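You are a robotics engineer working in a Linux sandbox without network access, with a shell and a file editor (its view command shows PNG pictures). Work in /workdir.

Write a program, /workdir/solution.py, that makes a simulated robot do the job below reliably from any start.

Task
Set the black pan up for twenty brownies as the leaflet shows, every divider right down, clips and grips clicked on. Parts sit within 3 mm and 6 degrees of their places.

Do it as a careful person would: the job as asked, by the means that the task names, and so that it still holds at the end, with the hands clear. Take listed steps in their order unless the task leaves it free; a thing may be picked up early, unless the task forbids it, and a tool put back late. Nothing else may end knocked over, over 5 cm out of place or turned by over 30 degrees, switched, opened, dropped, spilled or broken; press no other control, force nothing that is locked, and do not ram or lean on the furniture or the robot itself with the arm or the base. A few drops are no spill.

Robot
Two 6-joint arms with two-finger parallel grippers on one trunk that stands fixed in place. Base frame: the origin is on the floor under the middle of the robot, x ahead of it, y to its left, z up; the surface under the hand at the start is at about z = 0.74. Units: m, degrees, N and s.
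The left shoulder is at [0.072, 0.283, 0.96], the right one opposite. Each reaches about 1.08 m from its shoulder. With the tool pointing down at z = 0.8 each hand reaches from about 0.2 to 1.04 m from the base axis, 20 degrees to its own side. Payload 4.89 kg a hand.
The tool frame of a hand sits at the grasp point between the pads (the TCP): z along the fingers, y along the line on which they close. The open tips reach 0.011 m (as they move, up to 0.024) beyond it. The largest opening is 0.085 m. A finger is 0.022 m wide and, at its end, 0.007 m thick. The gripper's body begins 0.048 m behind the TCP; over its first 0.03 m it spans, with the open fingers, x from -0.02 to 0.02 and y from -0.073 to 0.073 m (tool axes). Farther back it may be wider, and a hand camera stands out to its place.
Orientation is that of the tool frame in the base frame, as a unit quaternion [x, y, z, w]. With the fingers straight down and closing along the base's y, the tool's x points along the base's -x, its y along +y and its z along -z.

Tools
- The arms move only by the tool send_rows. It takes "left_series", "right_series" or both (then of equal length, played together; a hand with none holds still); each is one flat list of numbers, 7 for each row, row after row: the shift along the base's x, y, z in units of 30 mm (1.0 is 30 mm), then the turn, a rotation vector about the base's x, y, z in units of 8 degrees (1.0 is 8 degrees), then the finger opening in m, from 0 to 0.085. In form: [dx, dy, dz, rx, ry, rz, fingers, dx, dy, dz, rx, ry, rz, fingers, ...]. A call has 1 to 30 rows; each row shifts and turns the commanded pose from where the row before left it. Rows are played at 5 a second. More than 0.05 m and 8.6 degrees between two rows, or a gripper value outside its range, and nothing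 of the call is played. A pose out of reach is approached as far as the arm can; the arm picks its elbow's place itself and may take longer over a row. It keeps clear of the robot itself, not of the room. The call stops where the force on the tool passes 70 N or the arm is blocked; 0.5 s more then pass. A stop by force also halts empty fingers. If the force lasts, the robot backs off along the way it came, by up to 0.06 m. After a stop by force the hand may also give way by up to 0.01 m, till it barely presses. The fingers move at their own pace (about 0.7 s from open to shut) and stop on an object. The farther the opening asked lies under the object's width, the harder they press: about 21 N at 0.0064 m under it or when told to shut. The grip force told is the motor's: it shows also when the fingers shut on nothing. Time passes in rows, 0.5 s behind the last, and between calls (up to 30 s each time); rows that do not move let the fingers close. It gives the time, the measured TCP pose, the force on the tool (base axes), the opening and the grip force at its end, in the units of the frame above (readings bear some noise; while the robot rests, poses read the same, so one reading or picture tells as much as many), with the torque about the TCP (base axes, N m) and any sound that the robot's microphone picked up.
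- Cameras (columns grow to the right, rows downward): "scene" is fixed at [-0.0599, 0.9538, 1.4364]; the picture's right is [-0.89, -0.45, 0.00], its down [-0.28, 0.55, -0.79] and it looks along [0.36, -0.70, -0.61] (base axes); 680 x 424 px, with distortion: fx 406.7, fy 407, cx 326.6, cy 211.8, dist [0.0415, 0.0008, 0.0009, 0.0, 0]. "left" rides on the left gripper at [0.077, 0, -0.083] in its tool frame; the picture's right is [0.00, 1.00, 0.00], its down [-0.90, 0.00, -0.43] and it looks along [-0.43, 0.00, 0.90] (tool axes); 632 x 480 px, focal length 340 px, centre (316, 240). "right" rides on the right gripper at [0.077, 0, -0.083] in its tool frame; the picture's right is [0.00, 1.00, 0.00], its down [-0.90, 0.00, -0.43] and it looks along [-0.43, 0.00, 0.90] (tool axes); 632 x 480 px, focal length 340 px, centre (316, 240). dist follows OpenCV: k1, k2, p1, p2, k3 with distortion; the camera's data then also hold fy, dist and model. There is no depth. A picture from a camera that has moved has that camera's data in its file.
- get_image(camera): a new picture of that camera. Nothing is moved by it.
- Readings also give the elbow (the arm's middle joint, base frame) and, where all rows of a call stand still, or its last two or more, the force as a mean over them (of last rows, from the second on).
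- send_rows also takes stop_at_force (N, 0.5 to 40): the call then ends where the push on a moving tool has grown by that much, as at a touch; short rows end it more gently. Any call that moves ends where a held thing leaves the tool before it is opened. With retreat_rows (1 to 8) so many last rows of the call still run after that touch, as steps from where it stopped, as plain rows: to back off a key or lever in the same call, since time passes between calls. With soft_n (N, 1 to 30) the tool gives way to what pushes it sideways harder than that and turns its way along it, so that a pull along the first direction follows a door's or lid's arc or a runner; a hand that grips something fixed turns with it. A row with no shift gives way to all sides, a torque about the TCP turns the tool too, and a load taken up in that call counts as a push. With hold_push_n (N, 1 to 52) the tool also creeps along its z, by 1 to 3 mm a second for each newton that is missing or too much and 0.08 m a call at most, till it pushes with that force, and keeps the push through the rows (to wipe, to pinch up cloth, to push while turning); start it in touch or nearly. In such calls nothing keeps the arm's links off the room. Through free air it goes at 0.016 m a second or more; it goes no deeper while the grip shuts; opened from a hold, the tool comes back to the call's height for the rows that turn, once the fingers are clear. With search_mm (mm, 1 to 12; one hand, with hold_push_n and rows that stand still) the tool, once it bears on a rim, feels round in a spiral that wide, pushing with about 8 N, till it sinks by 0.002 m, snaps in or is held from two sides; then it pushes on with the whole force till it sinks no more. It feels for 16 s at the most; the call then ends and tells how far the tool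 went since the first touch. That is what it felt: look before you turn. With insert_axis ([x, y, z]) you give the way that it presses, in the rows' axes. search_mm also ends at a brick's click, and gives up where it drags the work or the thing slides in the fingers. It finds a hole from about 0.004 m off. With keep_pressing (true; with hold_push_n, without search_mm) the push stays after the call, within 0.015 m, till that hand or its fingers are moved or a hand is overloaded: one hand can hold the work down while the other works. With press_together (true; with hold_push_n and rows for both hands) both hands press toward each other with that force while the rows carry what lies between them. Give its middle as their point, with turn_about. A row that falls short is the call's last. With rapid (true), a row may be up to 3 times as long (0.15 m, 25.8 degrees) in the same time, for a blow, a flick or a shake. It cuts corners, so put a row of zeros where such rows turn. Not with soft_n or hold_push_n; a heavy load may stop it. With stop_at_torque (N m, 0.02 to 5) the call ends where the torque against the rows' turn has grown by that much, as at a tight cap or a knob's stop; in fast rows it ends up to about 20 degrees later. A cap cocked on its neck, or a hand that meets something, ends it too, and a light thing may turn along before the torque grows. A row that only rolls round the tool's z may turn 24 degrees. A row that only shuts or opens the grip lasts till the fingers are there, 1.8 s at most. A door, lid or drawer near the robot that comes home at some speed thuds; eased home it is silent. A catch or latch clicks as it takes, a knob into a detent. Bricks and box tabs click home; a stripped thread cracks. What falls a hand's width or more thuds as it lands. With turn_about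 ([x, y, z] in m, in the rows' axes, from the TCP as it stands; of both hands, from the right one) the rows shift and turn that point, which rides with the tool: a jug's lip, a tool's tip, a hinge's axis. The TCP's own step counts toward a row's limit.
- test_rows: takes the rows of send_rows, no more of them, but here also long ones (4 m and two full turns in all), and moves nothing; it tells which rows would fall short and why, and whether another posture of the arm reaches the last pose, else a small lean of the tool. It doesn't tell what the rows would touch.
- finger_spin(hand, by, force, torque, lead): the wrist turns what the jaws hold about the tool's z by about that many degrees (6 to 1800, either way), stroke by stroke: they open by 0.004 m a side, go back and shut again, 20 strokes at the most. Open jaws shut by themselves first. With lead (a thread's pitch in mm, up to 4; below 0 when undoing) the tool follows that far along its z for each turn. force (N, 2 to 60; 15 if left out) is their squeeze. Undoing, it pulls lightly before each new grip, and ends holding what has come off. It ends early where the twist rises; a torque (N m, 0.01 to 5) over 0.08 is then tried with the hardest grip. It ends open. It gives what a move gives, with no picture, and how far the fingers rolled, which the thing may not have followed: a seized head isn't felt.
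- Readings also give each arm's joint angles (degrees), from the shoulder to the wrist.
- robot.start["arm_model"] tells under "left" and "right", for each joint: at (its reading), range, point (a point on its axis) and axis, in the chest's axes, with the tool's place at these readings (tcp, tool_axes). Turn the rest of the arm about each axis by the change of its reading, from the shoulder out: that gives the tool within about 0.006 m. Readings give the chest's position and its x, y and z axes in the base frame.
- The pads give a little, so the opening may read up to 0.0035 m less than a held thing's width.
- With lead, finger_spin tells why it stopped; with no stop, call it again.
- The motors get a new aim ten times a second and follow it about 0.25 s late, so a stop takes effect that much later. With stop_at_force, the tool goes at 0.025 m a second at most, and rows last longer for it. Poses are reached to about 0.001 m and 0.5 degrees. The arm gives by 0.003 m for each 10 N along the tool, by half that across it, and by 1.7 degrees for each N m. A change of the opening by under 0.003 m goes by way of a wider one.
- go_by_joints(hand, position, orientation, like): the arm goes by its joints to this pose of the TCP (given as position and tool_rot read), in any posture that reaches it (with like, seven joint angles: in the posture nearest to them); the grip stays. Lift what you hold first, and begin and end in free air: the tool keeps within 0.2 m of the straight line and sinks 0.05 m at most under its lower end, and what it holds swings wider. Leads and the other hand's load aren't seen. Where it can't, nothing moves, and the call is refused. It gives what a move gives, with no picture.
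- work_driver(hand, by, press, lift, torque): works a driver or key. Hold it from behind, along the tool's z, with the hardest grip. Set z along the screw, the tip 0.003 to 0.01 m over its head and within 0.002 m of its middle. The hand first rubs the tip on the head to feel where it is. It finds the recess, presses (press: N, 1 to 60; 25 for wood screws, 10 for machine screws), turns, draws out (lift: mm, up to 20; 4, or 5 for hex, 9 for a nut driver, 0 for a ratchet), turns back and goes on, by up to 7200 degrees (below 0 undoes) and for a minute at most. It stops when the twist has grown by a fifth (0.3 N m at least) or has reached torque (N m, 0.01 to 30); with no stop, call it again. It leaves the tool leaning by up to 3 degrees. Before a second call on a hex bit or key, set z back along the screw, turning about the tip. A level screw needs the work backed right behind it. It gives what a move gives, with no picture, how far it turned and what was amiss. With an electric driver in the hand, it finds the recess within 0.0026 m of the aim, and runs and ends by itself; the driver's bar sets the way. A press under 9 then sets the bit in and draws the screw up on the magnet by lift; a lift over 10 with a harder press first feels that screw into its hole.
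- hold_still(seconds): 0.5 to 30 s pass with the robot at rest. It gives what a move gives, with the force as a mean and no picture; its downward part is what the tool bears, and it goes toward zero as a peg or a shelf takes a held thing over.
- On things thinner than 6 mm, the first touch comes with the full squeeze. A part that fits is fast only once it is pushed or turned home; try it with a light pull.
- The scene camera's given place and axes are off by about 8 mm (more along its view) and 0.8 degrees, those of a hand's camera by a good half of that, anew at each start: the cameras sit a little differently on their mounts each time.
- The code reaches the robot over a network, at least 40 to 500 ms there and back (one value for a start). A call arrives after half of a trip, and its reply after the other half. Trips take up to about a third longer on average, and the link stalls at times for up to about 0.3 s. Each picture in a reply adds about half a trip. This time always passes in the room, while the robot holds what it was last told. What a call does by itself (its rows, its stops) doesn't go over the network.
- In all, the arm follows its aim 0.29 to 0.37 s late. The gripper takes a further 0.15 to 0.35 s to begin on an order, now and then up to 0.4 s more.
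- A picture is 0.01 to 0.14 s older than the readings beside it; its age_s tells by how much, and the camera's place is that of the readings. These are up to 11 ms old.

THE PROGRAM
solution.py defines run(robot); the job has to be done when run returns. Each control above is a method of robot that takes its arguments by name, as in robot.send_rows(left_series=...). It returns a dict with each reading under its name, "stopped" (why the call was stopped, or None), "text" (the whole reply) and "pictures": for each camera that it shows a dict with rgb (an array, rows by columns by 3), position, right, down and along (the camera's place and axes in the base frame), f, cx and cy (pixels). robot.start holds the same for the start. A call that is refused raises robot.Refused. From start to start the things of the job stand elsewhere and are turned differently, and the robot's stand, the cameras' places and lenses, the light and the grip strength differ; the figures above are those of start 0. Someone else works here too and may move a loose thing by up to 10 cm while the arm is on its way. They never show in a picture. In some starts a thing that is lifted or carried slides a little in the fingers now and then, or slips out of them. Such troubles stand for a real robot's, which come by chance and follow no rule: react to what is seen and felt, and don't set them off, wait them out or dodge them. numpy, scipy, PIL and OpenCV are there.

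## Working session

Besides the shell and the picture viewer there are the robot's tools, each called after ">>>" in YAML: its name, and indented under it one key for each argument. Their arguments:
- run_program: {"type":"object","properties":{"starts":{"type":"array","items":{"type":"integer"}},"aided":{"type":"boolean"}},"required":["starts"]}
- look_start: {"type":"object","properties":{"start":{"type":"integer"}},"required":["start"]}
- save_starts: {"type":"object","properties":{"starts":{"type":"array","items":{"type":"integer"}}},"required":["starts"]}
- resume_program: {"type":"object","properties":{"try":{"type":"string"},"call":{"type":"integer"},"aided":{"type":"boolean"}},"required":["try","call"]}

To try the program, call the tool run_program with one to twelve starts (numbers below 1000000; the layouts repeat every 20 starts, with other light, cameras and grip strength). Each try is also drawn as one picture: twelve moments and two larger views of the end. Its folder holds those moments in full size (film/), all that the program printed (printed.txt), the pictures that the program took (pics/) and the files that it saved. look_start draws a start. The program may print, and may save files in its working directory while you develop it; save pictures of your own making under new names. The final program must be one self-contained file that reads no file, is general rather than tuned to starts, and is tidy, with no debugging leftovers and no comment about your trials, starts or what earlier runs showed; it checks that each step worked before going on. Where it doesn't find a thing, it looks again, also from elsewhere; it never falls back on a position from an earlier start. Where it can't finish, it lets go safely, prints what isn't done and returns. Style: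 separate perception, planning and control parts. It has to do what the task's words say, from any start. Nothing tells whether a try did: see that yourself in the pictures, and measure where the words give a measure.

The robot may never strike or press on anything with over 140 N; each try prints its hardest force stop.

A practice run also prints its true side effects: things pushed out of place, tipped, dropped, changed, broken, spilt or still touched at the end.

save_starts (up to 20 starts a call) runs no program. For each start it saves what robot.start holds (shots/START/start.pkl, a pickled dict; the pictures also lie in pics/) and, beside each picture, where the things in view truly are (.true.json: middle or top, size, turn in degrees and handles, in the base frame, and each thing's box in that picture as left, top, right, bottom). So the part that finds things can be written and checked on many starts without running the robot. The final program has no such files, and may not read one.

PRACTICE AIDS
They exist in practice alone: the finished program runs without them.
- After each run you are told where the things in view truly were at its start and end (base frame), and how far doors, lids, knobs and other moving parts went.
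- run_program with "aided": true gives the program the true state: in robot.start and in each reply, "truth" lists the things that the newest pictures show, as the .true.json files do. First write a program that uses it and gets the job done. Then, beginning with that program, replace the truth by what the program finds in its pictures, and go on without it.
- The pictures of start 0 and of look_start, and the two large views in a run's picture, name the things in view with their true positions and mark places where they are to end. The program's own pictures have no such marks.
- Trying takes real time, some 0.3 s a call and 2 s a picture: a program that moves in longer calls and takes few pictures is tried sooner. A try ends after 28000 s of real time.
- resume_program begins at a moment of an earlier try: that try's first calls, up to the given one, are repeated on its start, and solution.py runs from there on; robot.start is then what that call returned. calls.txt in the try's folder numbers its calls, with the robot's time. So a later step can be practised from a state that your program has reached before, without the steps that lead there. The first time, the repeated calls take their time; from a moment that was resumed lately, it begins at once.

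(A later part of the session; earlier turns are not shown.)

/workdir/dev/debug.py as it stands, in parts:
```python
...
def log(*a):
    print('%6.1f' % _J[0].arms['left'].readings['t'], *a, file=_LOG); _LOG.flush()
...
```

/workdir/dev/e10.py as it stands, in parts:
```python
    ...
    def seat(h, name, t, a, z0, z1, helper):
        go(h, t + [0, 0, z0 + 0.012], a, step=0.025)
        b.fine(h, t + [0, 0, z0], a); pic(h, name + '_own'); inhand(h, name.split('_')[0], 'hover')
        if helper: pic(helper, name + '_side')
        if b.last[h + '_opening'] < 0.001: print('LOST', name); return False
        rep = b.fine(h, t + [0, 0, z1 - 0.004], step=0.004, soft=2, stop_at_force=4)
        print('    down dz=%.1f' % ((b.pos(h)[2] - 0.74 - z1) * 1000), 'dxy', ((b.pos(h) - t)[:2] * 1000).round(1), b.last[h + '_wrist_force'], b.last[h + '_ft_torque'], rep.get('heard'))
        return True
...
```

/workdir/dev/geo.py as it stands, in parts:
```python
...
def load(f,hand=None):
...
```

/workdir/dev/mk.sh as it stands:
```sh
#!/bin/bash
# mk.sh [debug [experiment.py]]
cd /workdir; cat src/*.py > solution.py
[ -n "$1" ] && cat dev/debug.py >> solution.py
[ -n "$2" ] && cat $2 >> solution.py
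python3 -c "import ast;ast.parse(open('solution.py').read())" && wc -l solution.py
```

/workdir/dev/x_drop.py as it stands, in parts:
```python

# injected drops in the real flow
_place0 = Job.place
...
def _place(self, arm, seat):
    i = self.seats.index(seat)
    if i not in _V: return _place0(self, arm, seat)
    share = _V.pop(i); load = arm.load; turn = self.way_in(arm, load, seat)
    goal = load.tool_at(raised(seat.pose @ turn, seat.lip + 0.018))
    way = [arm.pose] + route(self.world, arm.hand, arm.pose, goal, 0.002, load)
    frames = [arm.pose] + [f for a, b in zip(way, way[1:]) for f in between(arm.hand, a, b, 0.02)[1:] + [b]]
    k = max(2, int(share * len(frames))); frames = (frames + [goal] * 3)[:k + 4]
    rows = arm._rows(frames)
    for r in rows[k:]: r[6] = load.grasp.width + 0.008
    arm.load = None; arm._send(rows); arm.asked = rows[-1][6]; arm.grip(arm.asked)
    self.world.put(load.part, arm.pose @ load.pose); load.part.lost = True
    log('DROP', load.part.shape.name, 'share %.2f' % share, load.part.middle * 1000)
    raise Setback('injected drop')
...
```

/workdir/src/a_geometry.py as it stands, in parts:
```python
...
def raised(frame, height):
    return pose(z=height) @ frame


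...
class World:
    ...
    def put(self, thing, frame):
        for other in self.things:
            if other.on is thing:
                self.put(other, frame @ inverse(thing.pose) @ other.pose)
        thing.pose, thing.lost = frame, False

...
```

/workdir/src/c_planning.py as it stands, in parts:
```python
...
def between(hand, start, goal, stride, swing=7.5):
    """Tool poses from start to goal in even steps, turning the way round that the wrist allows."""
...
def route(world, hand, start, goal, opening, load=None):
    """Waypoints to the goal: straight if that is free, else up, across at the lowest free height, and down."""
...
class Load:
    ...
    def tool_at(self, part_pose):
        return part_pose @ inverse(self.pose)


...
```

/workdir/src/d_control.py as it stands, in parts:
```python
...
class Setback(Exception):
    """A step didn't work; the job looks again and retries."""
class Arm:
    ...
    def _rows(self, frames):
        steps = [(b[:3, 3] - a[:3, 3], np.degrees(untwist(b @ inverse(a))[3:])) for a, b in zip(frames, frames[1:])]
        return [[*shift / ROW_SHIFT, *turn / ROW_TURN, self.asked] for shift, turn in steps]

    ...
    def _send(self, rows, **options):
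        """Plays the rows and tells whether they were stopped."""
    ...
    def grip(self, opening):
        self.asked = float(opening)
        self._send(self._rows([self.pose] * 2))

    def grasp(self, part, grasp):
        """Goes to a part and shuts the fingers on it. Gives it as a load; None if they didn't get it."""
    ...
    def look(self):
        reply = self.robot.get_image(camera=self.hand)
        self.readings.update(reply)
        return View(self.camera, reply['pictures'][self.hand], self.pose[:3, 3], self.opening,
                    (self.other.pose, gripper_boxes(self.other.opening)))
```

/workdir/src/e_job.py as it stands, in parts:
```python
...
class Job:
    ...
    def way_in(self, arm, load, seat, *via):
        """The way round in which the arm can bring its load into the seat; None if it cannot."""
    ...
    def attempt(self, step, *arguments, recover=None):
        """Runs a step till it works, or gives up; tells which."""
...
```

```bash
cd /workdir; cat > dev/x_drop2.py <<'EOF'

_place0 = Job.place
_V = {}
def _place(self, arm, seat):
    i = self.seats.index(seat)
    if i not in _V: return _place0(self, arm, seat)
    share = _V.pop(i); load = arm.load; turn = self.way_in(arm, load, seat)
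    goal = load.tool_at(raised(seat.pose @ turn, seat.lip + 0.028))
    way = [arm.pose] + route(self.world, arm.hand, arm.pose, goal, 0.002, load)
    frames = [arm.pose] + [f for a, b in zip(way, way[1:]) for f in between(arm.hand, a, b, 0.02)[1:] + [b]]
    k = max(1, int(share * len(frames))); frames = (frames + [goal] * 3)[:k + 4]
    rows = arm._rows(frames)
    for r in rows[max(0, k - 2):]: r[6] = load.grasp.width + 0.008
    arm.load = None; arm._send(rows); arm.asked = rows[-1][6]; arm.grip(arm.asked)
    self.world.put(load.part, arm.pose @ load.pose); load.part.lost = True
    log('DROP', load.part.shape.name, 'share %.2f' % share, load.part.middle * 1000)
    raise Setback('injected drop')
Job.place = _place
def experiment(job, robot):
    rng = np.random.default_rng(int(robot.start['pictures']['left']['rgb'].astype(np.int64).sum() % 100003))
    for i in range(1, 8): _V[i] = rng.uniform(0.0, 0.35) if rng.random() < 0.6 else rng.uniform(0.35, 1)
    print(job.attempt(job.lookout.survey) and all(job.attempt(job.fill, seat, recover=job.recover) for seat in job.seats[:8]))
EOF
dev/mk.sh d dev/x_drop2.py
```

```text
1942 solution.py
```

>>> run_program:
  starts: [600,601,602,603,604,605,606,607,608,609,610,611]
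  aided: true

```text
start 600: the program ran to its end; ended at 1539 s after 884 calls; force stops 0; side effects: none; picture: runs/051_start600/film.png
truly, at the start (base frame, m): square-cornered baking pan middle [0.481, 0.126, 0.768], turned -94.0 degrees; lifting insert middle [0.419, 0.584, 0.78], turned 31.0 degrees; long divider middle [0.437, -0.198, 0.768], turned -77.0 degrees; long divider middle [0.469, -0.19, 0.768], turned -77.0 degrees; long divider middle [0.501, -0.183, 0.768], turned -77.0 degrees; short divider middle [0.309, -0.229, 0.768], turned -77.0 degrees; short divider middle [0.341, -0.221, 0.768], turned -77.0 degrees; short divider middle [0.373, -0.213, 0.768], turned -77.0 degrees; short divider middle [0.405, -0.206, 0.768], turned -77.0 degrees; rim clip middle [0.288, 0.225, 0.748], turned -68.0 degrees; handle grip middle [0.318, 0.314, 0.749], turned 180.0 degrees; rim clip middle [0.316, 0.146, 0.748], turned -156.0 degrees; handle grip middle [0.307, -0.037, 0.749], turned -134.0 degrees; leaflet middle [0.736, 0.079, 0.873], turned -92.0 degrees; strip holder middle [0.405, -0.206, 0.751], turned -77.0 degrees
truly, at the end (base frame, m): square-cornered baking pan middle [0.481, 0.126, 0.768], turned -94.0 degrees; lifting insert middle [0.48, 0.126, 0.787], turned -94.0 degrees; long divider middle [0.435, 0.129, 0.77], turned 86.0 degrees; long divider middle [0.481, 0.126, 0.77], turned -94.0 degrees; long divider middle [0.527, 0.123, 0.77], turned 86.0 degrees; short divider middle [0.476, 0.057, 0.77], turned -4.0 degrees; short divider middle [0.479, 0.103, 0.77], turned -4.0 degrees; short divider middle [0.482, 0.149, 0.77], turned -4.0 degrees; short divider middle [0.485, 0.195, 0.77], turned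 176.0 degrees; rim clip middle [0.288, 0.225, 0.748], turned -68.0 degrees; handle grip middle [0.318, 0.314, 0.749], turned 180.0 degrees; rim clip middle [0.316, 0.146, 0.748], turned -156.0 degrees; handle grip middle [0.307, -0.037, 0.749], turned -134.0 degrees; leaflet middle [0.736, 0.079, 0.873], turned -92.0 degrees; strip holder middle [0.405, -0.206, 0.751], turned -77.0 degrees
Setback: injected drop
Setback: injected drop
Setback: injected drop
Setback: injected drop
Setback: the short divider is nowhere to be seen
Setback: the short divider is nowhere to be seen
Setback: injected drop
Setback: injected drop
Setback: the short divider slipped out of the fingers
Setback: injected drop
True

start 601: the program ran to its end; ended at 1392 s after 771 calls; force stops 0; side effects: none; picture: runs/051_start601/film.png
truly, at the start (base frame, m): square-cornered baking pan middle [0.466, 0.176, 0.768], turned -94.0 degrees; lifting insert middle [0.488, 0.582, 0.78], turned -36.0 degrees; long divider middle [0.533, -0.164, 0.768], turned -107.0 degrees; long divider middle [0.565, -0.174, 0.768], turned -107.0 degrees; long divider middle [0.596, -0.183, 0.768], turned -107.0 degrees; short divider middle [0.407, -0.126, 0.768], turned -107.0 degrees; short divider middle [0.438, -0.136, 0.768], turned -107.0 degrees; short divider middle [0.47, -0.145, 0.768], turned -107.0 degrees; short divider middle [0.502, -0.155, 0.768], turned -107.0 degrees; rim clip middle [0.271, 0.245, 0.748], turned -180.0 degrees; handle grip middle [0.286, 0.324, 0.749], turned -151.0 degrees; rim clip middle [0.224, 0.107, 0.748], turned 126.0 degrees; handle grip middle [0.253, 0.009, 0.749], turned 92.0 degrees; strip holder middle [0.502, -0.155, 0.751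], turned -107.0 degrees; leaflet middle [0.734, 0.206, 0.873], turned -87.0 degrees
truly, at the end (base frame, m): square-cornered baking pan middle [0.466, 0.176, 0.768], turned -94.0 degrees; lifting insert middle [0.467, 0.175, 0.787], turned -94.0 degrees; long divider middle [0.421, 0.179, 0.77], turned 86.0 degrees; long divider middle [0.467, 0.176, 0.77], turned -94.0 degrees; long divider middle [0.513, 0.173, 0.77], turned -94.0 degrees; short divider middle [0.462, 0.107, 0.77], turned 176.0 degrees; short divider middle [0.465, 0.153, 0.77], turned 176.0 degrees; short divider middle [0.469, 0.198, 0.77], turned 176.0 degrees; short divider middle [0.472, 0.245, 0.77], turned 175.0 degrees; rim clip middle [0.271, 0.245, 0.748], turned -180.0 degrees; handle grip middle [0.286, 0.324, 0.749], turned -151.0 degrees; rim clip middle [0.224, 0.107, 0.748], turned 126.0 degrees; handle grip middle [0.253, 0.009, 0.749], turned 92.0 degrees; leaflet middle [0.734, 0.206, 0.873], turned -87.0 degrees; strip holder middle [0.502, -0.155, 0.751], turned -107.0 degrees
Setback: injected drop
Setback: injected drop
Setback: injected drop
Setback: injected drop
Setback: injected drop
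Setback: injected drop
Setback: injected drop
Setback: the short divider is not where it was
True

start 602: the program ran to its end; ended at 1489 s after 976 calls; force stops 0; side effects: none; picture: runs/051_start602/film.png
truly, at the start (base frame, m): square-cornered baking pan middle [0.467, 0.15, 0.768], turned -95.0 degrees; lifting insert middle [0.464, 0.493, 0.78], turned 80.0 degrees; long divider middle [0.465, -0.218, 0.768], turned -111.0 degrees; long divider middle [0.495, -0.23, 0.768], turned -111.0 degrees; long divider middle [0.526, -0.242, 0.768], turned -111.0 degrees; short divider middle [0.341, -0.171, 0.768], turned -111.0 degrees; short divider middle [0.372, -0.183, 0.768], turned -111.0 degrees; short divider middle [0.403, -0.194, 0.768], turned -111.0 degrees; short divider middle [0.434, -0.206, 0.768], turned -111.0 degrees; rim clip middle [0.263, 0.217, 0.748], turned -179.0 degrees; handle grip middle [0.29, 0.354, 0.749], turned -16.0 degrees; rim clip middle [0.245, 0.165, 0.748], turned -18.0 degrees; handle grip middle [0.259, 0.043, 0.749], turned 160.0 degrees; leaflet middle [0.732, 0.064, 0.873], turned -82.0 degrees; strip holder middle [0.434, -0.206, 0.751], turned -111.0 degrees
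truly, at the end (base frame, m): square-cornered baking pan middle [0.467, 0.15, 0.768], turned -95.0 degrees; lifting insert middle [0.467, 0.15, 0.787], turned 85.0 degrees; long divider middle [0.421, 0.154, 0.77], turned 85.0 degrees; long divider middle [0.467, 0.15, 0.77], turned -95.0 degrees; long divider middle [0.513, 0.147, 0.77], turned -95.0 degrees; short divider middle [0.465, 0.128, 0.77], turned 175.0 degrees; short divider middle [0.46, 0.082, 0.77], turned 175.0 degrees; short divider middle [0.47, 0.173, 0.77], turned 175.0 degrees; short divider middle [0.473, 0.219, 0.77], turned -5.0 degrees; rim clip middle [0.263, 0.217, 0.748], turned -179.0 degrees; handle grip middle [0.29, 0.354, 0.749], turned -16.0 degrees; rim clip middle [0.245, 0.165, 0.748], turned -18.0 degrees; handle grip middle [0.259, 0.043, 0.749], turned 160.0 degrees; leaflet middle [0.732, 0.064, 0.873], turned -82.0 degrees; strip holder middle [0.434, -0.207, 0.751], turned -111.0 degrees
Setback: injected drop
Setback: injected drop
Setback: injected drop
Setback: injected drop
Setback: the short divider is not where it was
Setback: injected drop
Setback: injected drop
Setback: injected drop
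Setback: the short divider slipped out of the fingers
Setback: the short divider slipped out of the fingers
Setback: the short divider slipped out of the fingers
Setback: the short divider slipped out of the fingers
Setback: the short divider slipped out of the fingers
True

start 603: the program ran to its end; ended at 1854 s after 1098 calls; force stops 0; side effects: none; picture: runs/051_start603/film.png
truly, at the start (base frame, m): square-cornered baking pan middle [0.543, 0.161, 0.768], turned -89.0 degrees; lifting insert middle [0.505, 0.515, 0.78], turned 34.0 degrees; long divider middle [0.426, -0.18, 0.768], turned -71.0 degrees; long divider middle [0.457, -0.169, 0.768], turned -71.0 degrees; long divider middle [0.488, -0.159, 0.768], turned -71.0 degrees; short divider middle [0.301, -0.222, 0.768], turned -71.0 degrees; short divider middle [0.332, -0.211, 0.768], turned -71.0 degrees; short divider middle [0.363, -0.201, 0.768], turned -71.0 degrees; short divider middle [0.395, -0.19, 0.768], turned -71.0 degrees; rim clip middle [0.399, 0.113, 0.748], turned 57.0 degrees; handle grip middle [0.318, 0.319, 0.749], turned 88.0 degrees; rim clip middle [0.28, 0.165, 0.748], turned -81.0 degrees; handle grip middle [0.354, -0.008, 0.749], turned -79.0 degrees; leaflet middle [0.803, 0.126, 0.873], turned -90.0 degrees; strip holder middle [0.395, -0.19, 0.751], turned -71.0 degrees
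truly, at the end (base frame, m): square-cornered baking pan middle [0.543, 0.161, 0.768], turned -89.0 degrees; lifting insert middle [0.543, 0.162, 0.787], turned -89.0 degrees; long divider middle [0.497, 0.161, 0.77], turned -89.0 degrees; long divider middle [0.543, 0.161, 0.77], turned -89.0 degrees; long divider middle [0.589, 0.162, 0.77], turned 91.0 degrees; short divider middle [0.544, 0.093, 0.77], turned 1.0 degrees; short divider middle [0.544, 0.139, 0.77], turned 1.0 degrees; short divider middle [0.544, 0.185, 0.77], turned 1.0 degrees; short divider middle [0.542, 0.231, 0.77], turned 1.0 degrees; rim clip middle [0.399, 0.113, 0.748], turned 57.0 degrees; handle grip middle [0.318, 0.319, 0.749], turned 88.0 degrees; handle grip middle [0.354, -0.008, 0.749], turned -79.0 degrees; leaflet middle [0.803, 0.126, 0.873], turned -90.0 degrees; strip holder middle [0.395, -0.19, 0.751], turned -71.0 degrees
Setback: the insert is not where it was
Setback: injected drop
Setback: injected drop
Setback: injected drop
Setback: injected drop
Setback: injected drop
Setback: the short divider is nowhere to be seen
Setback: the short divider is nowhere to be seen
Setback: the short divider is nowhere to be seen
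Setback: the short divider is nowhere to be seen
Setback: the short divider is nowhere to be seen
Setback: injected drop
Setback: injected drop
True

start 604: the program ran to its end; ended at 1473 s after 782 calls; force stops 0; side effects: none; picture: runs/051_start604/film.png
truly, at the start (base frame, m): square-cornered baking pan middle [0.59, 0.146, 0.768], turned -95.0 degrees; lifting insert middle [0.577, 0.445, 0.78], turned 173.0 degrees; long divider middle [0.588, -0.23, 0.768], turned -102.0 degrees; long divider middle [0.621, -0.237, 0.768], turned -102.0 degrees; long divider middle [0.653, -0.244, 0.768], turned -102.0 degrees; short divider middle [0.459, -0.202, 0.768], turned -102.0 degrees; short divider middle [0.492, -0.209, 0.768], turned -102.0 degrees; short divider middle [0.524, -0.216, 0.768], turned -102.0 degrees; short divider middle [0.556, -0.223, 0.768], turned -102.0 degrees; rim clip middle [0.368, 0.081, 0.748], turned -2.0 degrees; handle grip middle [0.348, 0.308, 0.749], turned -86.0 degrees; rim clip middle [0.422, -0.005, 0.748], turned -112.0 degrees; handle grip middle [0.356, -0.078, 0.749], turned 10.0 degrees; leaflet middle [0.848, 0.118, 0.873], turned -90.0 degrees; strip holder middle [0.556, -0.223, 0.751], turned -102.0 degrees
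truly, at the end (base frame, m): square-cornered baking pan middle [0.59, 0.146, 0.768], turned -95.0 degrees; lifting insert middle [0.59, 0.146, 0.787], turned 85.0 degrees; long divider middle [0.544, 0.15, 0.77], turned -95.0 degrees; long divider middle [0.59, 0.146, 0.77], turned -95.0 degrees; long divider middle [0.635, 0.142, 0.77], turned -95.0 degrees; short divider middle [0.596, 0.214, 0.77], turned 175.0 degrees; short divider middle [0.587, 0.124, 0.77], turned 175.0 degrees; short divider middle [0.584, 0.077, 0.77], turned -5.0 degrees; short divider middle [0.592, 0.169, 0.77], turned 175.0 degrees; rim clip middle [0.368, 0.081, 0.748], turned -2.0 degrees; handle grip middle [0.348, 0.308, 0.749], turned -86.0 degrees; rim clip middle [0.422, -0.005, 0.748], turned -112.0 degrees; handle grip middle [0.356, -0.078, 0.749], turned 10.0 degrees; leaflet middle [0.848, 0.118, 0.873], turned -90.0 degrees; strip holder middle [0.557, -0.223, 0.751], turned -102.0 degrees
Setback: injected drop
Setback: the long divider could not be handed over
Setback: the long divider has to be taken afresh
Setback: injected drop
Setback: injected drop
Setback: injected drop
Setback: injected drop
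Setback: injected drop
Setback: injected drop
True

start 605: the program ran to its end; ended at 1802 s after 990 calls; force stops 0; side effects: none; picture: runs/051_start605/film.png
truly, at the start (base frame, m): square-cornered baking pan middle [0.446, 0.125, 0.768], turned -93.0 degrees; lifting insert middle [0.449, 0.552, 0.78], turned 104.0 degrees; long divider middle [0.362, -0.201, 0.768], turned -88.0 degrees; long divider middle [0.395, -0.2, 0.768], turned -88.0 degrees; long divider middle [0.428, -0.199, 0.768], turned -88.0 degrees; short divider middle [0.23, -0.207, 0.768], turned -88.0 degrees; short divider middle [0.263, -0.206, 0.768], turned -88.0 degrees; short divider middle [0.296, -0.204, 0.768], turned -88.0 degrees; short divider middle [0.329, -0.203, 0.768], turned -88.0 degrees; rim clip middle [0.283, 0.193, 0.748], turned -77.0 degrees; handle grip middle [0.371, 0.378, 0.749], turned -101.0 degrees; rim clip middle [0.274, 0.077, 0.748], turned -139.0 degrees; handle grip middle [0.266, -0.059, 0.749], turned -100.0 degrees; leaflet middle [0.744, 0.053, 0.873], turned -95.0 degrees
truly, at the end (base frame, m): square-cornered baking pan middle [0.446, 0.125, 0.768], turned -93.0 degrees; lifting insert middle [0.446, 0.125, 0.787], turned 87.0 degrees; long divider middle [0.492, 0.123, 0.77], turned -93.0 degrees; long divider middle [0.446, 0.125, 0.77], turned 87.0 degrees; long divider middle [0.4, 0.129, 0.77], turned -93.0 degrees; short divider middle [0.227, -0.207, 0.768], turned -88.0 degrees; short divider middle [0.26, -0.206, 0.768], turned -88.0 degrees; short divider middle [0.294, -0.204, 0.768], turned -88.0 degrees; short divider middle [0.441, 0.056, 0.789], turned -3.0 degrees; rim clip middle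 [0.283, 0.193, 0.748], turned -77.0 degrees; handle grip middle [0.371, 0.378, 0.749], turned -101.0 degrees; rim clip middle [0.274, 0.077, 0.748], turned -139.0 degrees; handle grip middle [0.266, -0.059, 0.749], turned -100.0 degrees; leaflet middle [0.744, 0.053, 0.873], turned -95.0 degrees; strip holder middle [0.326, -0.203, 0.751], turned -87.0 degrees
Setback: injected drop
Setback: injected drop
Setback: injected drop
Setback: injected drop
Setback: the short divider is not where it was
Setback: the short divider is not where it was
Setback: the short divider is not where it was
Setback: the short divider is not where it was
Setback: the short divider is not where it was
Setback: the short divider is not where it was
Setback: the short divider is not where it was
Setback: the short divider is not where it was
Setback: the short divider is not where it was
Setback: the short divider is not where it was
Setback: the short divider is not where it was
False

start 606: the program ran to its end; ended at 1415 s after 745 calls; force stops 0; side effects: none; picture: runs/051_start606/film.png
truly, at the start (base frame, m): square-cornered baking pan middle [0.551, 0.18, 0.768], turned -87.0 degrees; lifting insert middle [0.511, 0.532, 0.78], turned 73.0 degrees; long divider middle [0.589, -0.156, 0.768], turned -85.0 degrees; long divider middle [0.622, -0.153, 0.768], turned -85.0 degrees; long divider middle [0.654, -0.15, 0.768], turned -85.0 degrees; short divider middle [0.457, -0.168, 0.768], turned -85.0 degrees; short divider middle [0.49, -0.165, 0.768], turned -85.0 degrees; short divider middle [0.523, -0.162, 0.768], turned -85.0 degrees; short divider middle [0.556, -0.159, 0.768], turned -85.0 degrees; rim clip middle [0.359, 0.198, 0.748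], turned -157.0 degrees; handle grip middle [0.343, 0.299, 0.749], turned -7.0 degrees; rim clip middle [0.396, 0.026, 0.748], turned 89.0 degrees; handle grip middle [0.32, -0.024, 0.749], turned 7.0 degrees; strip holder middle [0.556, -0.159, 0.751], turned -85.0 degrees; leaflet middle [0.792, 0.21, 0.873], turned -96.0 degrees
truly, at the end (base frame, m): square-cornered baking pan middle [0.551, 0.18, 0.768], turned -87.0 degrees; lifting insert middle [0.551, 0.18, 0.787], turned 93.0 degrees; long divider middle [0.505, 0.178, 0.77], turned -87.0 degrees; long divider middle [0.551, 0.18, 0.77], turned -87.0 degrees; long divider middle [0.597, 0.182, 0.77], turned 93.0 degrees; short divider middle [0.548, 0.249, 0.77], turned -177.0 degrees; short divider middle [0.55, 0.203, 0.77], turned -177.0 degrees; short divider middle [0.552, 0.157, 0.77], turned -177.0 degrees; short divider middle [0.555, 0.111, 0.77], turned -177.0 degrees; rim clip middle [0.359, 0.198, 0.748], turned -157.0 degrees; handle grip middle [0.343, 0.299, 0.749], turned -7.0 degrees; rim clip middle [0.396, 0.026, 0.748], turned 89.0 degrees; handle grip middle [0.32, -0.024, 0.749], turned 7.0 degrees; leaflet middle [0.792, 0.21, 0.873], turned -96.0 degrees; strip holder middle [0.556, -0.159, 0.751], turned -85.0 degrees
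Setback: injected drop
Setback: injected drop
Setback: injected drop
Setback: injected drop
Setback: the short divider could not be handed over
Setback: the short divider has to be taken afresh
Setback: injected drop
Setback: injected drop
Setback: injected drop
True

start 607: the program ran to its end; ended at 1233 s after 725 calls; force stops 0; side effects: none; picture: runs/051_start607/film.png
truly, at the start (base frame, m): square-cornered baking pan middle [0.553, 0.136, 0.768], turned -94.0 degrees; lifting insert middle [0.543, 0.542, 0.78], turned 89.0 degrees; long divider middle [0.623, -0.188, 0.768], turned -84.0 degrees; long divider middle [0.656, -0.184, 0.768], turned -84.0 degrees; long divider middle [0.689, -0.18, 0.768], turned -84.0 degrees; short divider middle [0.492, -0.202, 0.768], turned -84.0 degrees; short divider middle [0.525, -0.199, 0.768], turned -84.0 degrees; short divider middle [0.558, -0.195, 0.768], turned -84.0 degrees; short divider middle [0.59, -0.191, 0.768], turned -84.0 degrees; rim clip middle [0.348, 0.175, 0.748], turned -168.0 degrees; handle grip middle [0.388, 0.307, 0.749], turned -18.0 degrees; rim clip middle [0.345, 0.104, 0.748], turned -57.0 degrees; handle grip middle [0.337, 0.0, 0.749], turned 1.0 degrees; leaflet middle [0.79, 0.207, 0.873], turned -93.0 degrees; strip holder middle [0.59, -0.191, 0.751], turned -84.0 degrees
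truly, at the end (base frame, m): square-cornered baking pan middle [0.553, 0.136, 0.768], turned -94.0 degrees; lifting insert middle [0.553, 0.136, 0.787], turned 86.0 degrees; long divider middle [0.508, 0.139, 0.77], turned -94.0 degrees; long divider middle [0.553, 0.136, 0.77], turned -94.0 degrees; long divider middle [0.599, 0.132, 0.77], turned -94.0 degrees; short divider middle [0.558, 0.205, 0.77], turned 175.0 degrees; short divider middle [0.555, 0.158, 0.77], turned 176.0 degrees; short divider middle [0.552, 0.113, 0.77], turned -4.0 degrees; short divider middle [0.548, 0.067, 0.77], turned -4.0 degrees; rim clip middle [0.348, 0.175, 0.748], turned -168.0 degrees; handle grip middle [0.388, 0.307, 0.749], turned -18.0 degrees; rim clip middle [0.345, 0.104, 0.748], turned -57.0 degrees; handle grip middle [0.337, 0.0, 0.749], turned 1.0 degrees; leaflet middle [0.79, 0.207, 0.873], turned -93.0 degrees; strip holder middle [0.592, -0.191, 0.751], turned -84.0 degrees
Setback: injected drop
Setback: injected drop
Setback: injected drop
Setback: injected drop
Setback: injected drop
Setback: the short divider could not be handed over
Setback: the short divider has to be taken afresh
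Setback: injected drop
Setback: injected drop
True

start 608: the program ran to its end; ended at 1318 s after 736 calls; force stops 0; side effects: none; picture: runs/051_start608/film.png
truly, at the start (base frame, m): square-cornered baking pan middle [0.475, 0.224, 0.768], turned -81.0 degrees; lifting insert middle [0.429, 0.635, 0.78], turned -123.0 degrees; long divider middle [0.454, -0.115, 0.768], turned -79.0 degrees; long divider middle [0.487, -0.109, 0.768], turned -79.0 degrees; long divider middle [0.519, -0.102, 0.768], turned -79.0 degrees; short divider middle [0.325, -0.141, 0.768], turned -79.0 degrees; short divider middle [0.357, -0.135, 0.768], turned -79.0 degrees; short divider middle [0.39, -0.128, 0.768], turned -79.0 degrees; short divider middle [0.422, -0.122, 0.768], turned -79.0 degrees; rim clip middle [0.259, 0.251, 0.748], turned -120.0 degrees; handle grip middle [0.277, 0.401, 0.749], turned 65.0 degrees; rim clip middle [0.264, 0.13, 0.748], turned -61.0 degrees; handle grip middle [0.246, 0.047, 0.749], turned 87.0 degrees; strip holder middle [0.422, -0.122, 0.751], turned -79.0 degrees; leaflet middle [0.723, 0.181, 0.873], turned -89.0 degrees
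truly, at the end (base frame, m): square-cornered baking pan middle [0.475, 0.224, 0.768], turned -81.0 degrees; lifting insert middle [0.476, 0.224, 0.787], turned -80.0 degrees; long divider middle [0.467, -0.026, 0.794], turned -85.0 degrees; long divider middle [0.43, 0.216, 0.77], turned -80.0 degrees; long divider middle [0.475, 0.223, 0.77], turned -81.0 degrees; short divider middle [0.464, 0.291, 0.77], turned -172.0 degrees; short divider middle [0.471, 0.247, 0.77], turned -171.0 degrees; short divider middle [0.423, -0.056, 0.781], turned 9.0 degrees; short divider middle [0.428, -0.087, 0.779], turned 173.0 degrees; rim clip middle [0.259, 0.251, 0.748], turned -120.0 degrees; handle grip middle [0.277, 0.401, 0.749], turned 65.0 degrees; rim clip middle [0.264, 0.13, 0.748], turned -61.0 degrees; handle grip middle [0.246, 0.047, 0.749], turned 87.0 degrees; leaflet middle [0.723, 0.181, 0.873], turned -89.0 degrees; strip holder middle [0.422, -0.122, 0.751], turned -79.0 degrees
Setback: injected drop
Setback: injected drop
Setback: injected drop
Setback: injected drop
Setback: injected drop
Setback: injected drop
Setback: injected drop
Setback: the short divider slipped out of the fingers
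True

start 609: the program ran to its end; ended at 2302 s after 1189 calls; force stops 1, the hardest at 70 N; side effects: none; picture: runs/051_start609/film.png
truly, at the start (base frame, m): square-cornered baking pan middle [0.444, 0.137, 0.768], turned -97.0 degrees; lifting insert middle [0.462, 0.461, 0.78], turned 179.0 degrees; long divider middle [0.526, -0.206, 0.768], turned -84.0 degrees; long divider middle [0.559, -0.203, 0.768], turned -84.0 degrees; long divider middle [0.592, -0.199, 0.768], turned -84.0 degrees; short divider middle [0.395, -0.219, 0.768], turned -84.0 degrees; short divider middle [0.428, -0.216, 0.768], turned -84.0 degrees; short divider middle [0.461, -0.213, 0.768], turned -84.0 degrees; short divider middle [0.493, -0.209, 0.768], turned -84.0 degrees; rim clip middle [0.251, 0.21, 0.748], turned -50.0 degrees; handle grip middle [0.246, 0.302, 0.749], turned -71.0 degrees; rim clip middle [0.232, 0.128, 0.748], turned 178.0 degrees; handle grip middle [0.337, -0.1, 0.749], turned 1.0 degrees; strip holder middle [0.493, -0.209, 0.751], turned -84.0 degrees; leaflet middle [0.737, 0.163, 0.873], turned -86.0 degrees
truly, at the end (base frame, m): square-cornered baking pan middle [0.444, 0.137, 0.768], turned -97.0 degrees; lifting insert middle [0.443, 0.136, 0.787], turned 83.0 degrees; long divider middle [0.489, 0.13, 0.77], turned -97.0 degrees; long divider middle [0.443, 0.136, 0.77], turned 83.0 degrees; long divider middle [0.398, 0.143, 0.77], turned 83.0 degrees; short divider middle [0.396, -0.219, 0.768], turned -84.0 degrees; short divider middle [0.429, -0.216, 0.768], turned -84.0 degrees; short divider middle [0.462, -0.213, 0.768], turned -84.0 degrees; short divider middle [0.512, -0.197, 0.763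], turned -90.0 degrees; rim clip middle [0.251, 0.21, 0.748], turned -50.0 degrees; handle grip middle [0.246, 0.302, 0.749], turned -71.0 degrees; rim clip middle [0.232, 0.128, 0.748], turned 178.0 degrees; handle grip middle [0.337, -0.1, 0.749], turned 1.0 degrees; strip holder middle [0.495, -0.209, 0.751], turned -84.0 degrees
Setback: injected drop
Setback: injected drop
Setback: the long divider is not where it was
Setback: the right hand fell short of its goal
Setback: the right hand fell short of its goal
Setback: injected drop
Setback: injected drop
Setback: the short divider slipped out of the fingers
Setback: the short divider is nowhere to be seen
Setback: the short divider is nowhere to be seen
Setback: the short divider is nowhere to be seen
Setback: the short divider is nowhere to be seen
Setback: the short divider is nowhere to be seen
Setback: the short divider is nowhere to be seen
Setback: the short divider is nowhere to be seen
Setback: the short divider is nowhere to be seen
Setback: the short divider is nowhere to be seen
Setback: the short divider is nowhere to be seen
False

start 610: the program ran to its end; ended at 1189 s after 751 calls; force stops 0; side effects: none; picture: runs/051_start610/film.png
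truly, at the start (base frame, m): square-cornered baking pan middle [0.497, 0.207, 0.768], turned -91.0 degrees; lifting insert middle [0.484, 0.579, 0.78], turned -170.0 degrees; long divider middle [0.615, -0.152, 0.768], turned -83.0 degrees; long divider middle [0.648, -0.149, 0.768], turned -83.0 degrees; long divider middle [0.681, -0.145, 0.768], turned -83.0 degrees; short divider middle [0.484, -0.168, 0.768], turned -83.0 degrees; short divider middle [0.517, -0.164, 0.768], turned -83.0 degrees; short divider middle [0.55, -0.16, 0.768], turned -83.0 degrees; short divider middle [0.583, -0.156, 0.768], turned -83.0 degrees; rim clip middle [0.354, 0.266, 0.748], turned -110.0 degrees; handle grip middle [0.43, 0.423, 0.749], turned 96.0 degrees; rim clip middle [0.309, 0.162, 0.748], turned -17.0 degrees; handle grip middle [0.369, -0.059, 0.749], turned 143.0 degrees; leaflet middle [0.737, 0.237, 0.873], turned -87.0 degrees; strip holder middle [0.583, -0.156, 0.751], turned -83.0 degrees
truly, at the end (base frame, m): square-cornered baking pan middle [0.497, 0.207, 0.768], turned -91.0 degrees; lifting insert middle [0.497, 0.208, 0.787], turned 88.0 degrees; long divider middle [0.543, 0.207, 0.77], turned -92.0 degrees; long divider middle [0.497, 0.208, 0.77], turned -91.0 degrees; long divider middle [0.451, 0.209, 0.77], turned 89.0 degrees; short divider middle [0.495, 0.138, 0.77], turned 179.0 degrees; short divider middle [0.498, 0.231, 0.77], turned 178.0 degrees; short divider middle [0.499, 0.277, 0.77], turned -1.0 degrees; short divider middle [0.497, 0.185, 0.77], turned 179.0 degrees; rim clip middle [0.354, 0.266, 0.748], turned -110.0 degrees; handle grip middle [0.43, 0.423, 0.749], turned 96.0 degrees; rim clip middle [0.309, 0.162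, 0.748], turned -17.0 degrees; handle grip middle [0.369, -0.059, 0.749], turned 143.0 degrees; leaflet middle [0.737, 0.237, 0.873], turned -87.0 degrees; strip holder middle [0.583, -0.156, 0.751], turned -83.0 degrees
Setback: injected drop
Setback: injected drop
Setback: injected drop
Setback: injected drop
Setback: injected drop
Setback: injected drop
Setback: the short divider is not where it was
Setback: injected drop
True

start 611: the program ran to its end; ended at 1058 s after 680 calls; force stops 0; side effects: none; picture: runs/051_start611/film.png
truly, at the start (base frame, m): square-cornered baking pan middle [0.508, 0.161, 0.768], turned -89.0 degrees; lifting insert middle [0.445, 0.518, 0.78], turned -84.0 degrees; long divider middle [0.552, -0.143, 0.768], turned -97.0 degrees; long divider middle [0.585, -0.147, 0.768], turned -97.0 degrees; long divider middle [0.618, -0.151, 0.768], turned -97.0 degrees; short divider middle [0.421, -0.127, 0.768], turned -97.0 degrees; short divider middle [0.454, -0.131, 0.768], turned -97.0 degrees; short divider middle [0.486, -0.135, 0.768], turned -97.0 degrees; short divider middle [0.519, -0.139, 0.768], turned -97.0 degrees; rim clip middle [0.339, 0.252, 0.748], turned 160.0 degrees; handle grip middle [0.313, 0.342, 0.749], turned 85.0 degrees; rim clip middle [0.333, 0.155, 0.748], turned 64.0 degrees; handle grip middle [0.347, -0.108, 0.749], turned 12.0 degrees; leaflet middle [0.773, 0.089, 0.873], turned -87.0 degrees; strip holder middle [0.519, -0.139, 0.751], turned -97.0 degrees
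truly, at the end (base frame, m): square-cornered baking pan middle [0.508, 0.161, 0.768], turned -89.0 degrees; lifting insert middle [0.508, 0.161, 0.787], turned -89.0 degrees; long divider middle [0.462, 0.161, 0.77], turned -89.0 degrees; long divider middle [0.508, 0.161, 0.77], turned -89.0 degrees; long divider middle [0.554, 0.162, 0.77], turned -89.0 degrees; short divider middle [0.508, 0.184, 0.77], turned -180.0 degrees; short divider middle [0.509, 0.138, 0.77], turned -180.0 degrees; short divider middle [0.508, 0.092, 0.77], turned -180.0 degrees; short divider middle [0.507, 0.23, 0.77], turned -179.0 degrees; rim clip middle [0.339, 0.252, 0.748], turned 160.0 degrees; handle grip middle [0.313, 0.342, 0.749], turned 85.0 degrees; rim clip middle [0.333, 0.155, 0.748], turned 64.0 degrees; handle grip middle [0.347, -0.108, 0.749], turned 12.0 degrees; leaflet middle [0.773, 0.089, 0.873], turned -87.0 degrees; strip holder middle [0.52, -0.139, 0.751], turned -97.0 degrees
Setback: injected drop
Setback: injected drop
Setback: injected drop
Setback: injected drop
Setback: the short divider is not where it was
Setback: injected drop
Setback: injected drop
Setback: injected drop
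True
```

```bash
cd /workdir; cp dev/sol_045.py solution.py; grep -v "pic \|settle\|    feel\|correct pan\|correct insert\|confirm pan" runs/051_start608/log.txt | cut -c1-200 | sed -n 12,140p
```

```text
 111.4   held True 0.003 36.2 [ 0.4  0.   0.6  0.   0.1 -0. ] [-0.2, -0.4, 0.7]
 111.4   confirm insert 0.95/78 err [0.4 0.  0. ] yaw 0.1 tilt 0.0/0
 157.4   gauge -1.6056783442547629 0.003
 180.2   lean_in True [-0.9 -0.4  1.8 -0.1  0.   0.1] 
 186.1   confirm insert 1.00/223 err [ 0.3  0.1 -0. ] yaw -0.0 tilt 0.0/0
 186.1 == fill long divider [ 0. 46.  3.]
 186.1   choices 268 268 1.2s
 191.2  pick right long divider [ 486.4 -108.8  768. ] roll 0 at [-0.  0. 44.] open 20 att [ 0.  -0.  21.4 80. ]
 195.9   correct holder True 1.00/158 [ 0.  -0.1 -0.  -0.   0.   0. ] err [-0.2  0.2 -0. ] yaw 0.4 tilt 0.0/0
 206.0   held True 0.0017 34.2 [ 0.1  0.  -1.   0.   0.   0. ] [-0.4, 0.6, 0.0]
 206.0   confirm holder 0.96/53 err [-0.2  0.2 -0. ] yaw 0.4 tilt 0.0/0
 213.3 DROP long divider share 0.31 [468.  -12.2 878.1]
 213.3 SETBACK in fill injected drop
 213.3  find long divider
 235.4   correct holder True 0.86/499 [-0.4 -0.1  0.  -0.  -0.   0. ] err [ 0.  -0.1 -0. ] yaw 0.5 tilt 0.0/0
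 235.4   spot long divider True 0.99/812 0.99/811 err [-0.4 -0.   0.8] yaw 0.4 tilt 59.2/61 14s pics [19, 20, 21, 22, 23] index 4 (0.12, True) [497.6 -83.  771.8]
 255.4 == fill long divider [ 0. 46.  3.]
 255.4   choices 4 0 0.3s
 255.4  pick left long divider [497.6 -83.  771.8] roll 270 at [103.1  23.7  20. ] open 47 att [-25.3 -33.5 -29.1 122. ]
 270.5   held True 0.0401 31.3 [ 0.1  0.  -3.2  0.   0.2  0. ] [0.4, 3.4, 3.9]
 272.6  hand_over [-48.4 -10.3  -6.6   7.9] [31.8  9.3 18.3 23.6] at [ 6.2  0.  43.2]
 292.8   held True 0.0025 34.3 [-0.2  0.   0.2  0.   0.   0. ] [1.0, -0.4, 0.6]
 318.8   inspect 0.96/349 [-0.8  0.  -1.6  0.  -0.8  0. ] err [-0.2 -0.2  0.5] yaw 0.1 tilt 1.1/1
 338.4   lean_in True [-0.8 -0.3  0.1 -0.1  0.1  0.1] thud
 353.7   press True
 357.9   confirm long divider 0.92/179 err [-0.1 -1.4 -0. ] yaw -0.2 tilt 0.0/0
 357.9 == fill long divider [0. 0. 3.]
 357.9   choices 264 264 0.5s
 357.9  pick right long divider [ 519.1 -102.4  768. ] roll 0 at [-0.  0. 44.] open 20 att [ 0.  -0.  20.8 80.7]
 363.7   correct holder True 1.00/165 [ 0.3  0.2 -0.  -0.  -0.  -0.1] err [-0.2  0.1 -0. ] yaw 0.4 tilt 0.0/0
 375.3   held True 0.002 34.3 [ 1.3  0.  -0.6  0.  -0.2  0. ] [0.4, -0.8, -0.8]
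 375.3   confirm holder 0.98/44 err [-0.2  0.1 -0. ] yaw 0.4 tilt 0.0/0
 383.0 DROP long divider share 0.38 [499.5  31.9 878.1]
 383.0 SETBACK in fill injected drop
 383.0  find long divider
 405.0   correct holder True 0.86/606 [-0.5 -0.2 -0.  -0.  -0.  -0. ] err [ 0.  -0.3 -0. ] yaw 0.4 tilt 0.0/0
 405.0   spot long divider True 0.93/901 0.89/869 err [ 0.3 -0.1 -1.2] yaw 0.0 tilt 12.8/13 17s pics [31, 32, 33, 34, 35] index 3 (0.12, True) [510.3 -38.1 790.8]
 425.3 == fill long divider [0. 0. 3.]
 425.3   choices 276 276 0.6s
 430.2  pick right long divider [510.3 -38.1 790.8] roll 0 at [-0.  0. 44.] open 20 att [12.2  3.6 21.3 79.9]
 442.8   held True 0.002 34.3 [ 0.3  0.  -0.2  0.  -0.   0. ] [0.3, -0.5, -0.2]
 465.2   inspect 0.96/361 [0.8 0.  1.4 0.  0.5 0. ] err [-0.2 -0.5  0.2] yaw 0.5 tilt 0.4/0
 485.8   lean_in True [ 2.2 -0.4  0.3 -0.   0.3 -0.1] thud
 496.9   press True
 501.2   confirm long divider 0.91/179 err [-0.6 -0.7 -0. ] yaw -0.2 tilt 0.0/0
 501.2 == fill long divider [  0. -46.   3.]
 501.2   choices 280 280 0.7s
 501.2  pick right long divider [ 454.4 -115.8  768. ] roll 0 at [-0.  0. 44.] open 20 att [ 0.  -0.  22.  79.4]
 507.1   correct holder True 1.00/167 [ 0.   0.2 -0.  -0.   0.  -0. ] err [-0.1 -0.3 -0. ] yaw 0.4 tilt 0.0/0
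 518.6   held True 0.0021 34.6 [ 0.1  0.  -0.3  0.   0.3  0. ] [0.7, -0.9, -0.1]
 518.6   confirm holder 1.00/72 err [-0.1 -0.3 -0. ] yaw 0.4 tilt 0.0/0
 528.3 DROP long divider share 0.65 [513.3 192.  877.6]
 528.3 SETBACK in fill injected drop
 528.3  find long divider
 559.2   spot long divider True 0.94/871 0.88/868 err [ 0.3 -0.1 -0.6] yaw -0.1 tilt 24.0/24 12s pics [43, 44, 45, 46, 47, 48] index 5 (0.12, True) [488.3 186.9 813.4]
 581.4 == fill long divider [  0. -46.   3.]
 581.4   choices 166 166 0.3s
 581.4  pick left long divider [488.3 186.9 813.4] roll 0 at [-6.2  0.  43.2] open 20 att [ -9.1   0.2  -7.4 -72.3]
 595.1   held True 0.0022 34.9 [ 0.1  0.  -0.7 -0.   0.1  0. ] [-0.5, 0.9, -0.1]
 617.1   inspect 0.97/342 [-0.3  0.   0.8  0.   0.   0. ] err [ 0.2 -0.4  0.2] yaw 0.1 tilt 0.4/0
 639.5   lean_in True [ 2.6 -0.3  1.1  0.1  0.   0.1] 
 654.7   press True
 659.0   confirm long divider 0.89/185 err [ 0.9 -0.2 -0. ] yaw -0.2 tilt 0.0/0
 659.0 == fill short divider [-69.   0.   3.]
 659.0   choices 280 280 1.1s
 664.1  pick right short divider [ 421.9 -122.3  768. ] roll 0 at [-0.   0.  46.5] open 20 att [ 0.  -0.  22.8 78.5]
 668.8   correct holder True 1.00/172 [ 0.4 -0.2 -0.  -0.   0.   0. ] err [ 0.   0.1 -0. ] yaw 0.4 tilt 0.0/0
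 678.0   held True 0.0021 34.7 [-1.1  0.  -0.4  0.   0.3  0. ] [-0.3, -0.6, 0.5]
 678.0   confirm holder 0.98/66 err [ 0.   0.1 -0. ] yaw 0.4 tilt 0.0/0
 684.1 DROP short divider share 0.07 [ 420.6 -121.7  859.2]
 684.1 SETBACK in fill injected drop
 684.1  find short divider
 712.2   correct holder True 0.95/1029 [-0.1  0.  -0.   0.   0.   0. ] err [ 0.  0. -0.] yaw 0.4 tilt 0.0/0
 712.2   spot short divider True 0.85/875 0.85/875 err [ 0.8 -0.3  1. ] yaw 0.2 tilt 7.0/6 10s pics [56, 57, 58, 59, 60, 61] index 7 (0.12, True) [ 422.8 -123.3  777. ]
 730.4 == fill short divider [-69.   0.   3.]
 730.4   choices 276 276 0.5s
 735.2  pick right short divider [ 422.8 -123.3  777. ] roll 0 at [-0.   0.  46.5] open 20 att [ 4.6  5.2 19.  83.4]
 745.8   held True 0.002 34.3 [-0.1  0.  -0.3  0.  -0.1  0. ] [-1.2, -0.6, 0.1]
 768.0   inspect 0.95/282 [-0.2  0.  -0.1  0.  -0.   0. ] err [ 0.1 -0.   0.1] yaw 0.3 tilt 0.2/0
 781.0   slot_in True [ 0.1 -0.2 17.6 -0.2  0.1 -0.1] thud
 790.8   press True
 795.0   confirm short divider 0.89/142 err [ 0.1  0.5 -0. ] yaw -0.2 tilt 0.0/0
 795.0 == fill short divider [-23.   0.   3.]
 795.0   choices 280 280 1.8s
 795.0  pick right short divider [ 389.7 -128.5  768. ] roll 0 at [-0.   0.  46.5] open 20 att [ 0.  -0.  23.8 77.7]
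 801.0   correct holder True 1.00/176 [-0.3 -0.1 -0.  -0.  -0.  -0.1] err [ 0.2 -0.2 -0. ] yaw 0.4 tilt 0.0/0
 810.9   held True 0.0021 34.2 [0.  0.  0.2 0.  0.3 0. ] [0.5, 0.1, -0.4]
 810.9   confirm holder 0.96/56 err [ 0.2 -0.2 -0. ] yaw 0.4 tilt 0.0/0
 817.7 DROP short divider share 0.20 [400.3 -92.4 878.7]
 817.7 SETBACK in fill injected drop
 817.7  find short divider
 839.4   correct holder True 0.89/947 [ 0.1  0.1 -0.   0.  -0.   0. ] err [ 0.  -0.1 -0. ] yaw 0.4 tilt 0.0/0
 839.4   spot short divider True 0.64/926 0.63/912 err [ 1.6  0.7 -2.1] yaw 0.2 tilt 88.0/90 15s pics [69, 70, 71, 72, 73] index 8 (0.12, True) [ 414.6 -122.3  760.9]
 857.2 == fill short divider [-23.   0.   3.]
 857.2   choices 80 0 0.2s
 862.9  pick right short divider [ 414.6 -122.3  760.9] roll 270 at [-84.7  23.7  20. ] open 58 att [ 28.9   3.9  -5.4 -72.8]
 880.3   held True 0.04 32.2 [-0.4  0.  -3.5  0.  -0.1  0. ] [0.0, -0.3, 0.4]
 882.5  hand_over [47.1 -8.   8.8 -7.1] [-34.    7.6 -17.4 -22.2] at [-6.2  0.  45.7]
 901.2   held True 0.0021 34.6 [-0.3  0.   0.1 -0.   0.1  0. ] [-2.2, -1.2, 0.9]
 926.9   inspect 0.94/278 [-0.9  0.  -0.1  0.   0.1 -0. ] err [ 0.8 -0.2  0.5] yaw 0.1 tilt 0.2/1
 937.6   slot_in True [-1.   0.2 17.2  0.1 -0.   0.2] 
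 949.4   press True
 951.8   confirm short divider 0.96/128 err [-0.2  0.1 -0. ] yaw -0.2 tilt 0.0/0
 951.8 == fill short divider [23.  0.  3.]
 951.8   choices 280 280 0.7s
 956.7  pick right short divider [ 357.3 -135.1  768. ] roll 0 at [-0.   0.  46.5] open 20 att [ 0.  -0.  24.8 76.6]
 961.4   correct holder True 1.00/181 [ 0.2  0.1 -0.  -0.  -0.   0.1] err [-0.1  0.1 -0. ] yaw 0.5 tilt 0.0/0
 973.2   held True 0.0019 34.1 [ 0.2  0.  -0.6  0.   0.3  0. ] [-0.1, 0.1, 0.1]
 973.2   confirm holder 1.00/74 err [-0.1  0.1 -0. ] yaw 0.5 tilt 0.0/0
 984.3 DROP short divider share 0.89 [473.1 247.8 838.9]
 984.3 SETBACK in fill injected drop
 984.3  find short divider
1015.2   spot short divider True 0.85/775 0.85/775 err [-0.7 -0.5  1.5] yaw 0.0 tilt 7.6/9 18s pics [81, 82, 83, 84, 85, 86] index 9 (0.12, True) [472.3 244.5 783.5]
1029.3 == fill short divider [23.  0.  3.]
1029.3   choices 72 72 0.3s
1029.3  pick left short divider [472.3 244.5 783.5] roll 0 at [-24.8   0.   43.3] open 20 att [-9.9 34.9 -0.4  8.4]
1042.2   held True 0.0019 34.9 [ 0.   0.  -0.3  0.  -0.2  0. ] [-0.1, 0.9, -0.4]
1064.4   inspect 0.97/274 [ 1.1  0.  -0.4  0.   0.6  0. ] err [-0.1  0.5  1. ] yaw -0.0 tilt 0.5/1
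1075.4   slot_in True [-0.   0.1 14.7 -0.4  0.   0.2] thud
1088.4   press True
1090.9   confirm short divider 0.80/128 err [ 0.8 -0.2 -0. ] yaw -0.1 tilt 0.0/0
1090.9 == fill short divider [69.  0.  3.]
1090.9   choices 278 278 0.8s
1095.7  pick right short divider [ 324.8 -141.6  768. ] roll 0 at [-0.   0.  46.5] open 20 att [ 0.  -0.  26.  75.4]
1100.4   correct holder True 0.97/183 [-0.1  0.1 -0.  -0.   0.  -0. ] err [-0.2 -0.1 -0. ] yaw 0.5 tilt 0.0/0
1109.0   held True 0.0019 34.3 [-0.2  0.  -0.1  0.  -0.4  0. ] [-0.5, -0.4, 0.4]
1109.0   confirm holder 0.93/57 err [-0.2 -0.1 -0. ] yaw 0.5 tilt 0.0/0
1118.4 DROP short divider share 0.57 [423.4 159.  847.1]
1118.4 SETBACK in fill injected drop
```

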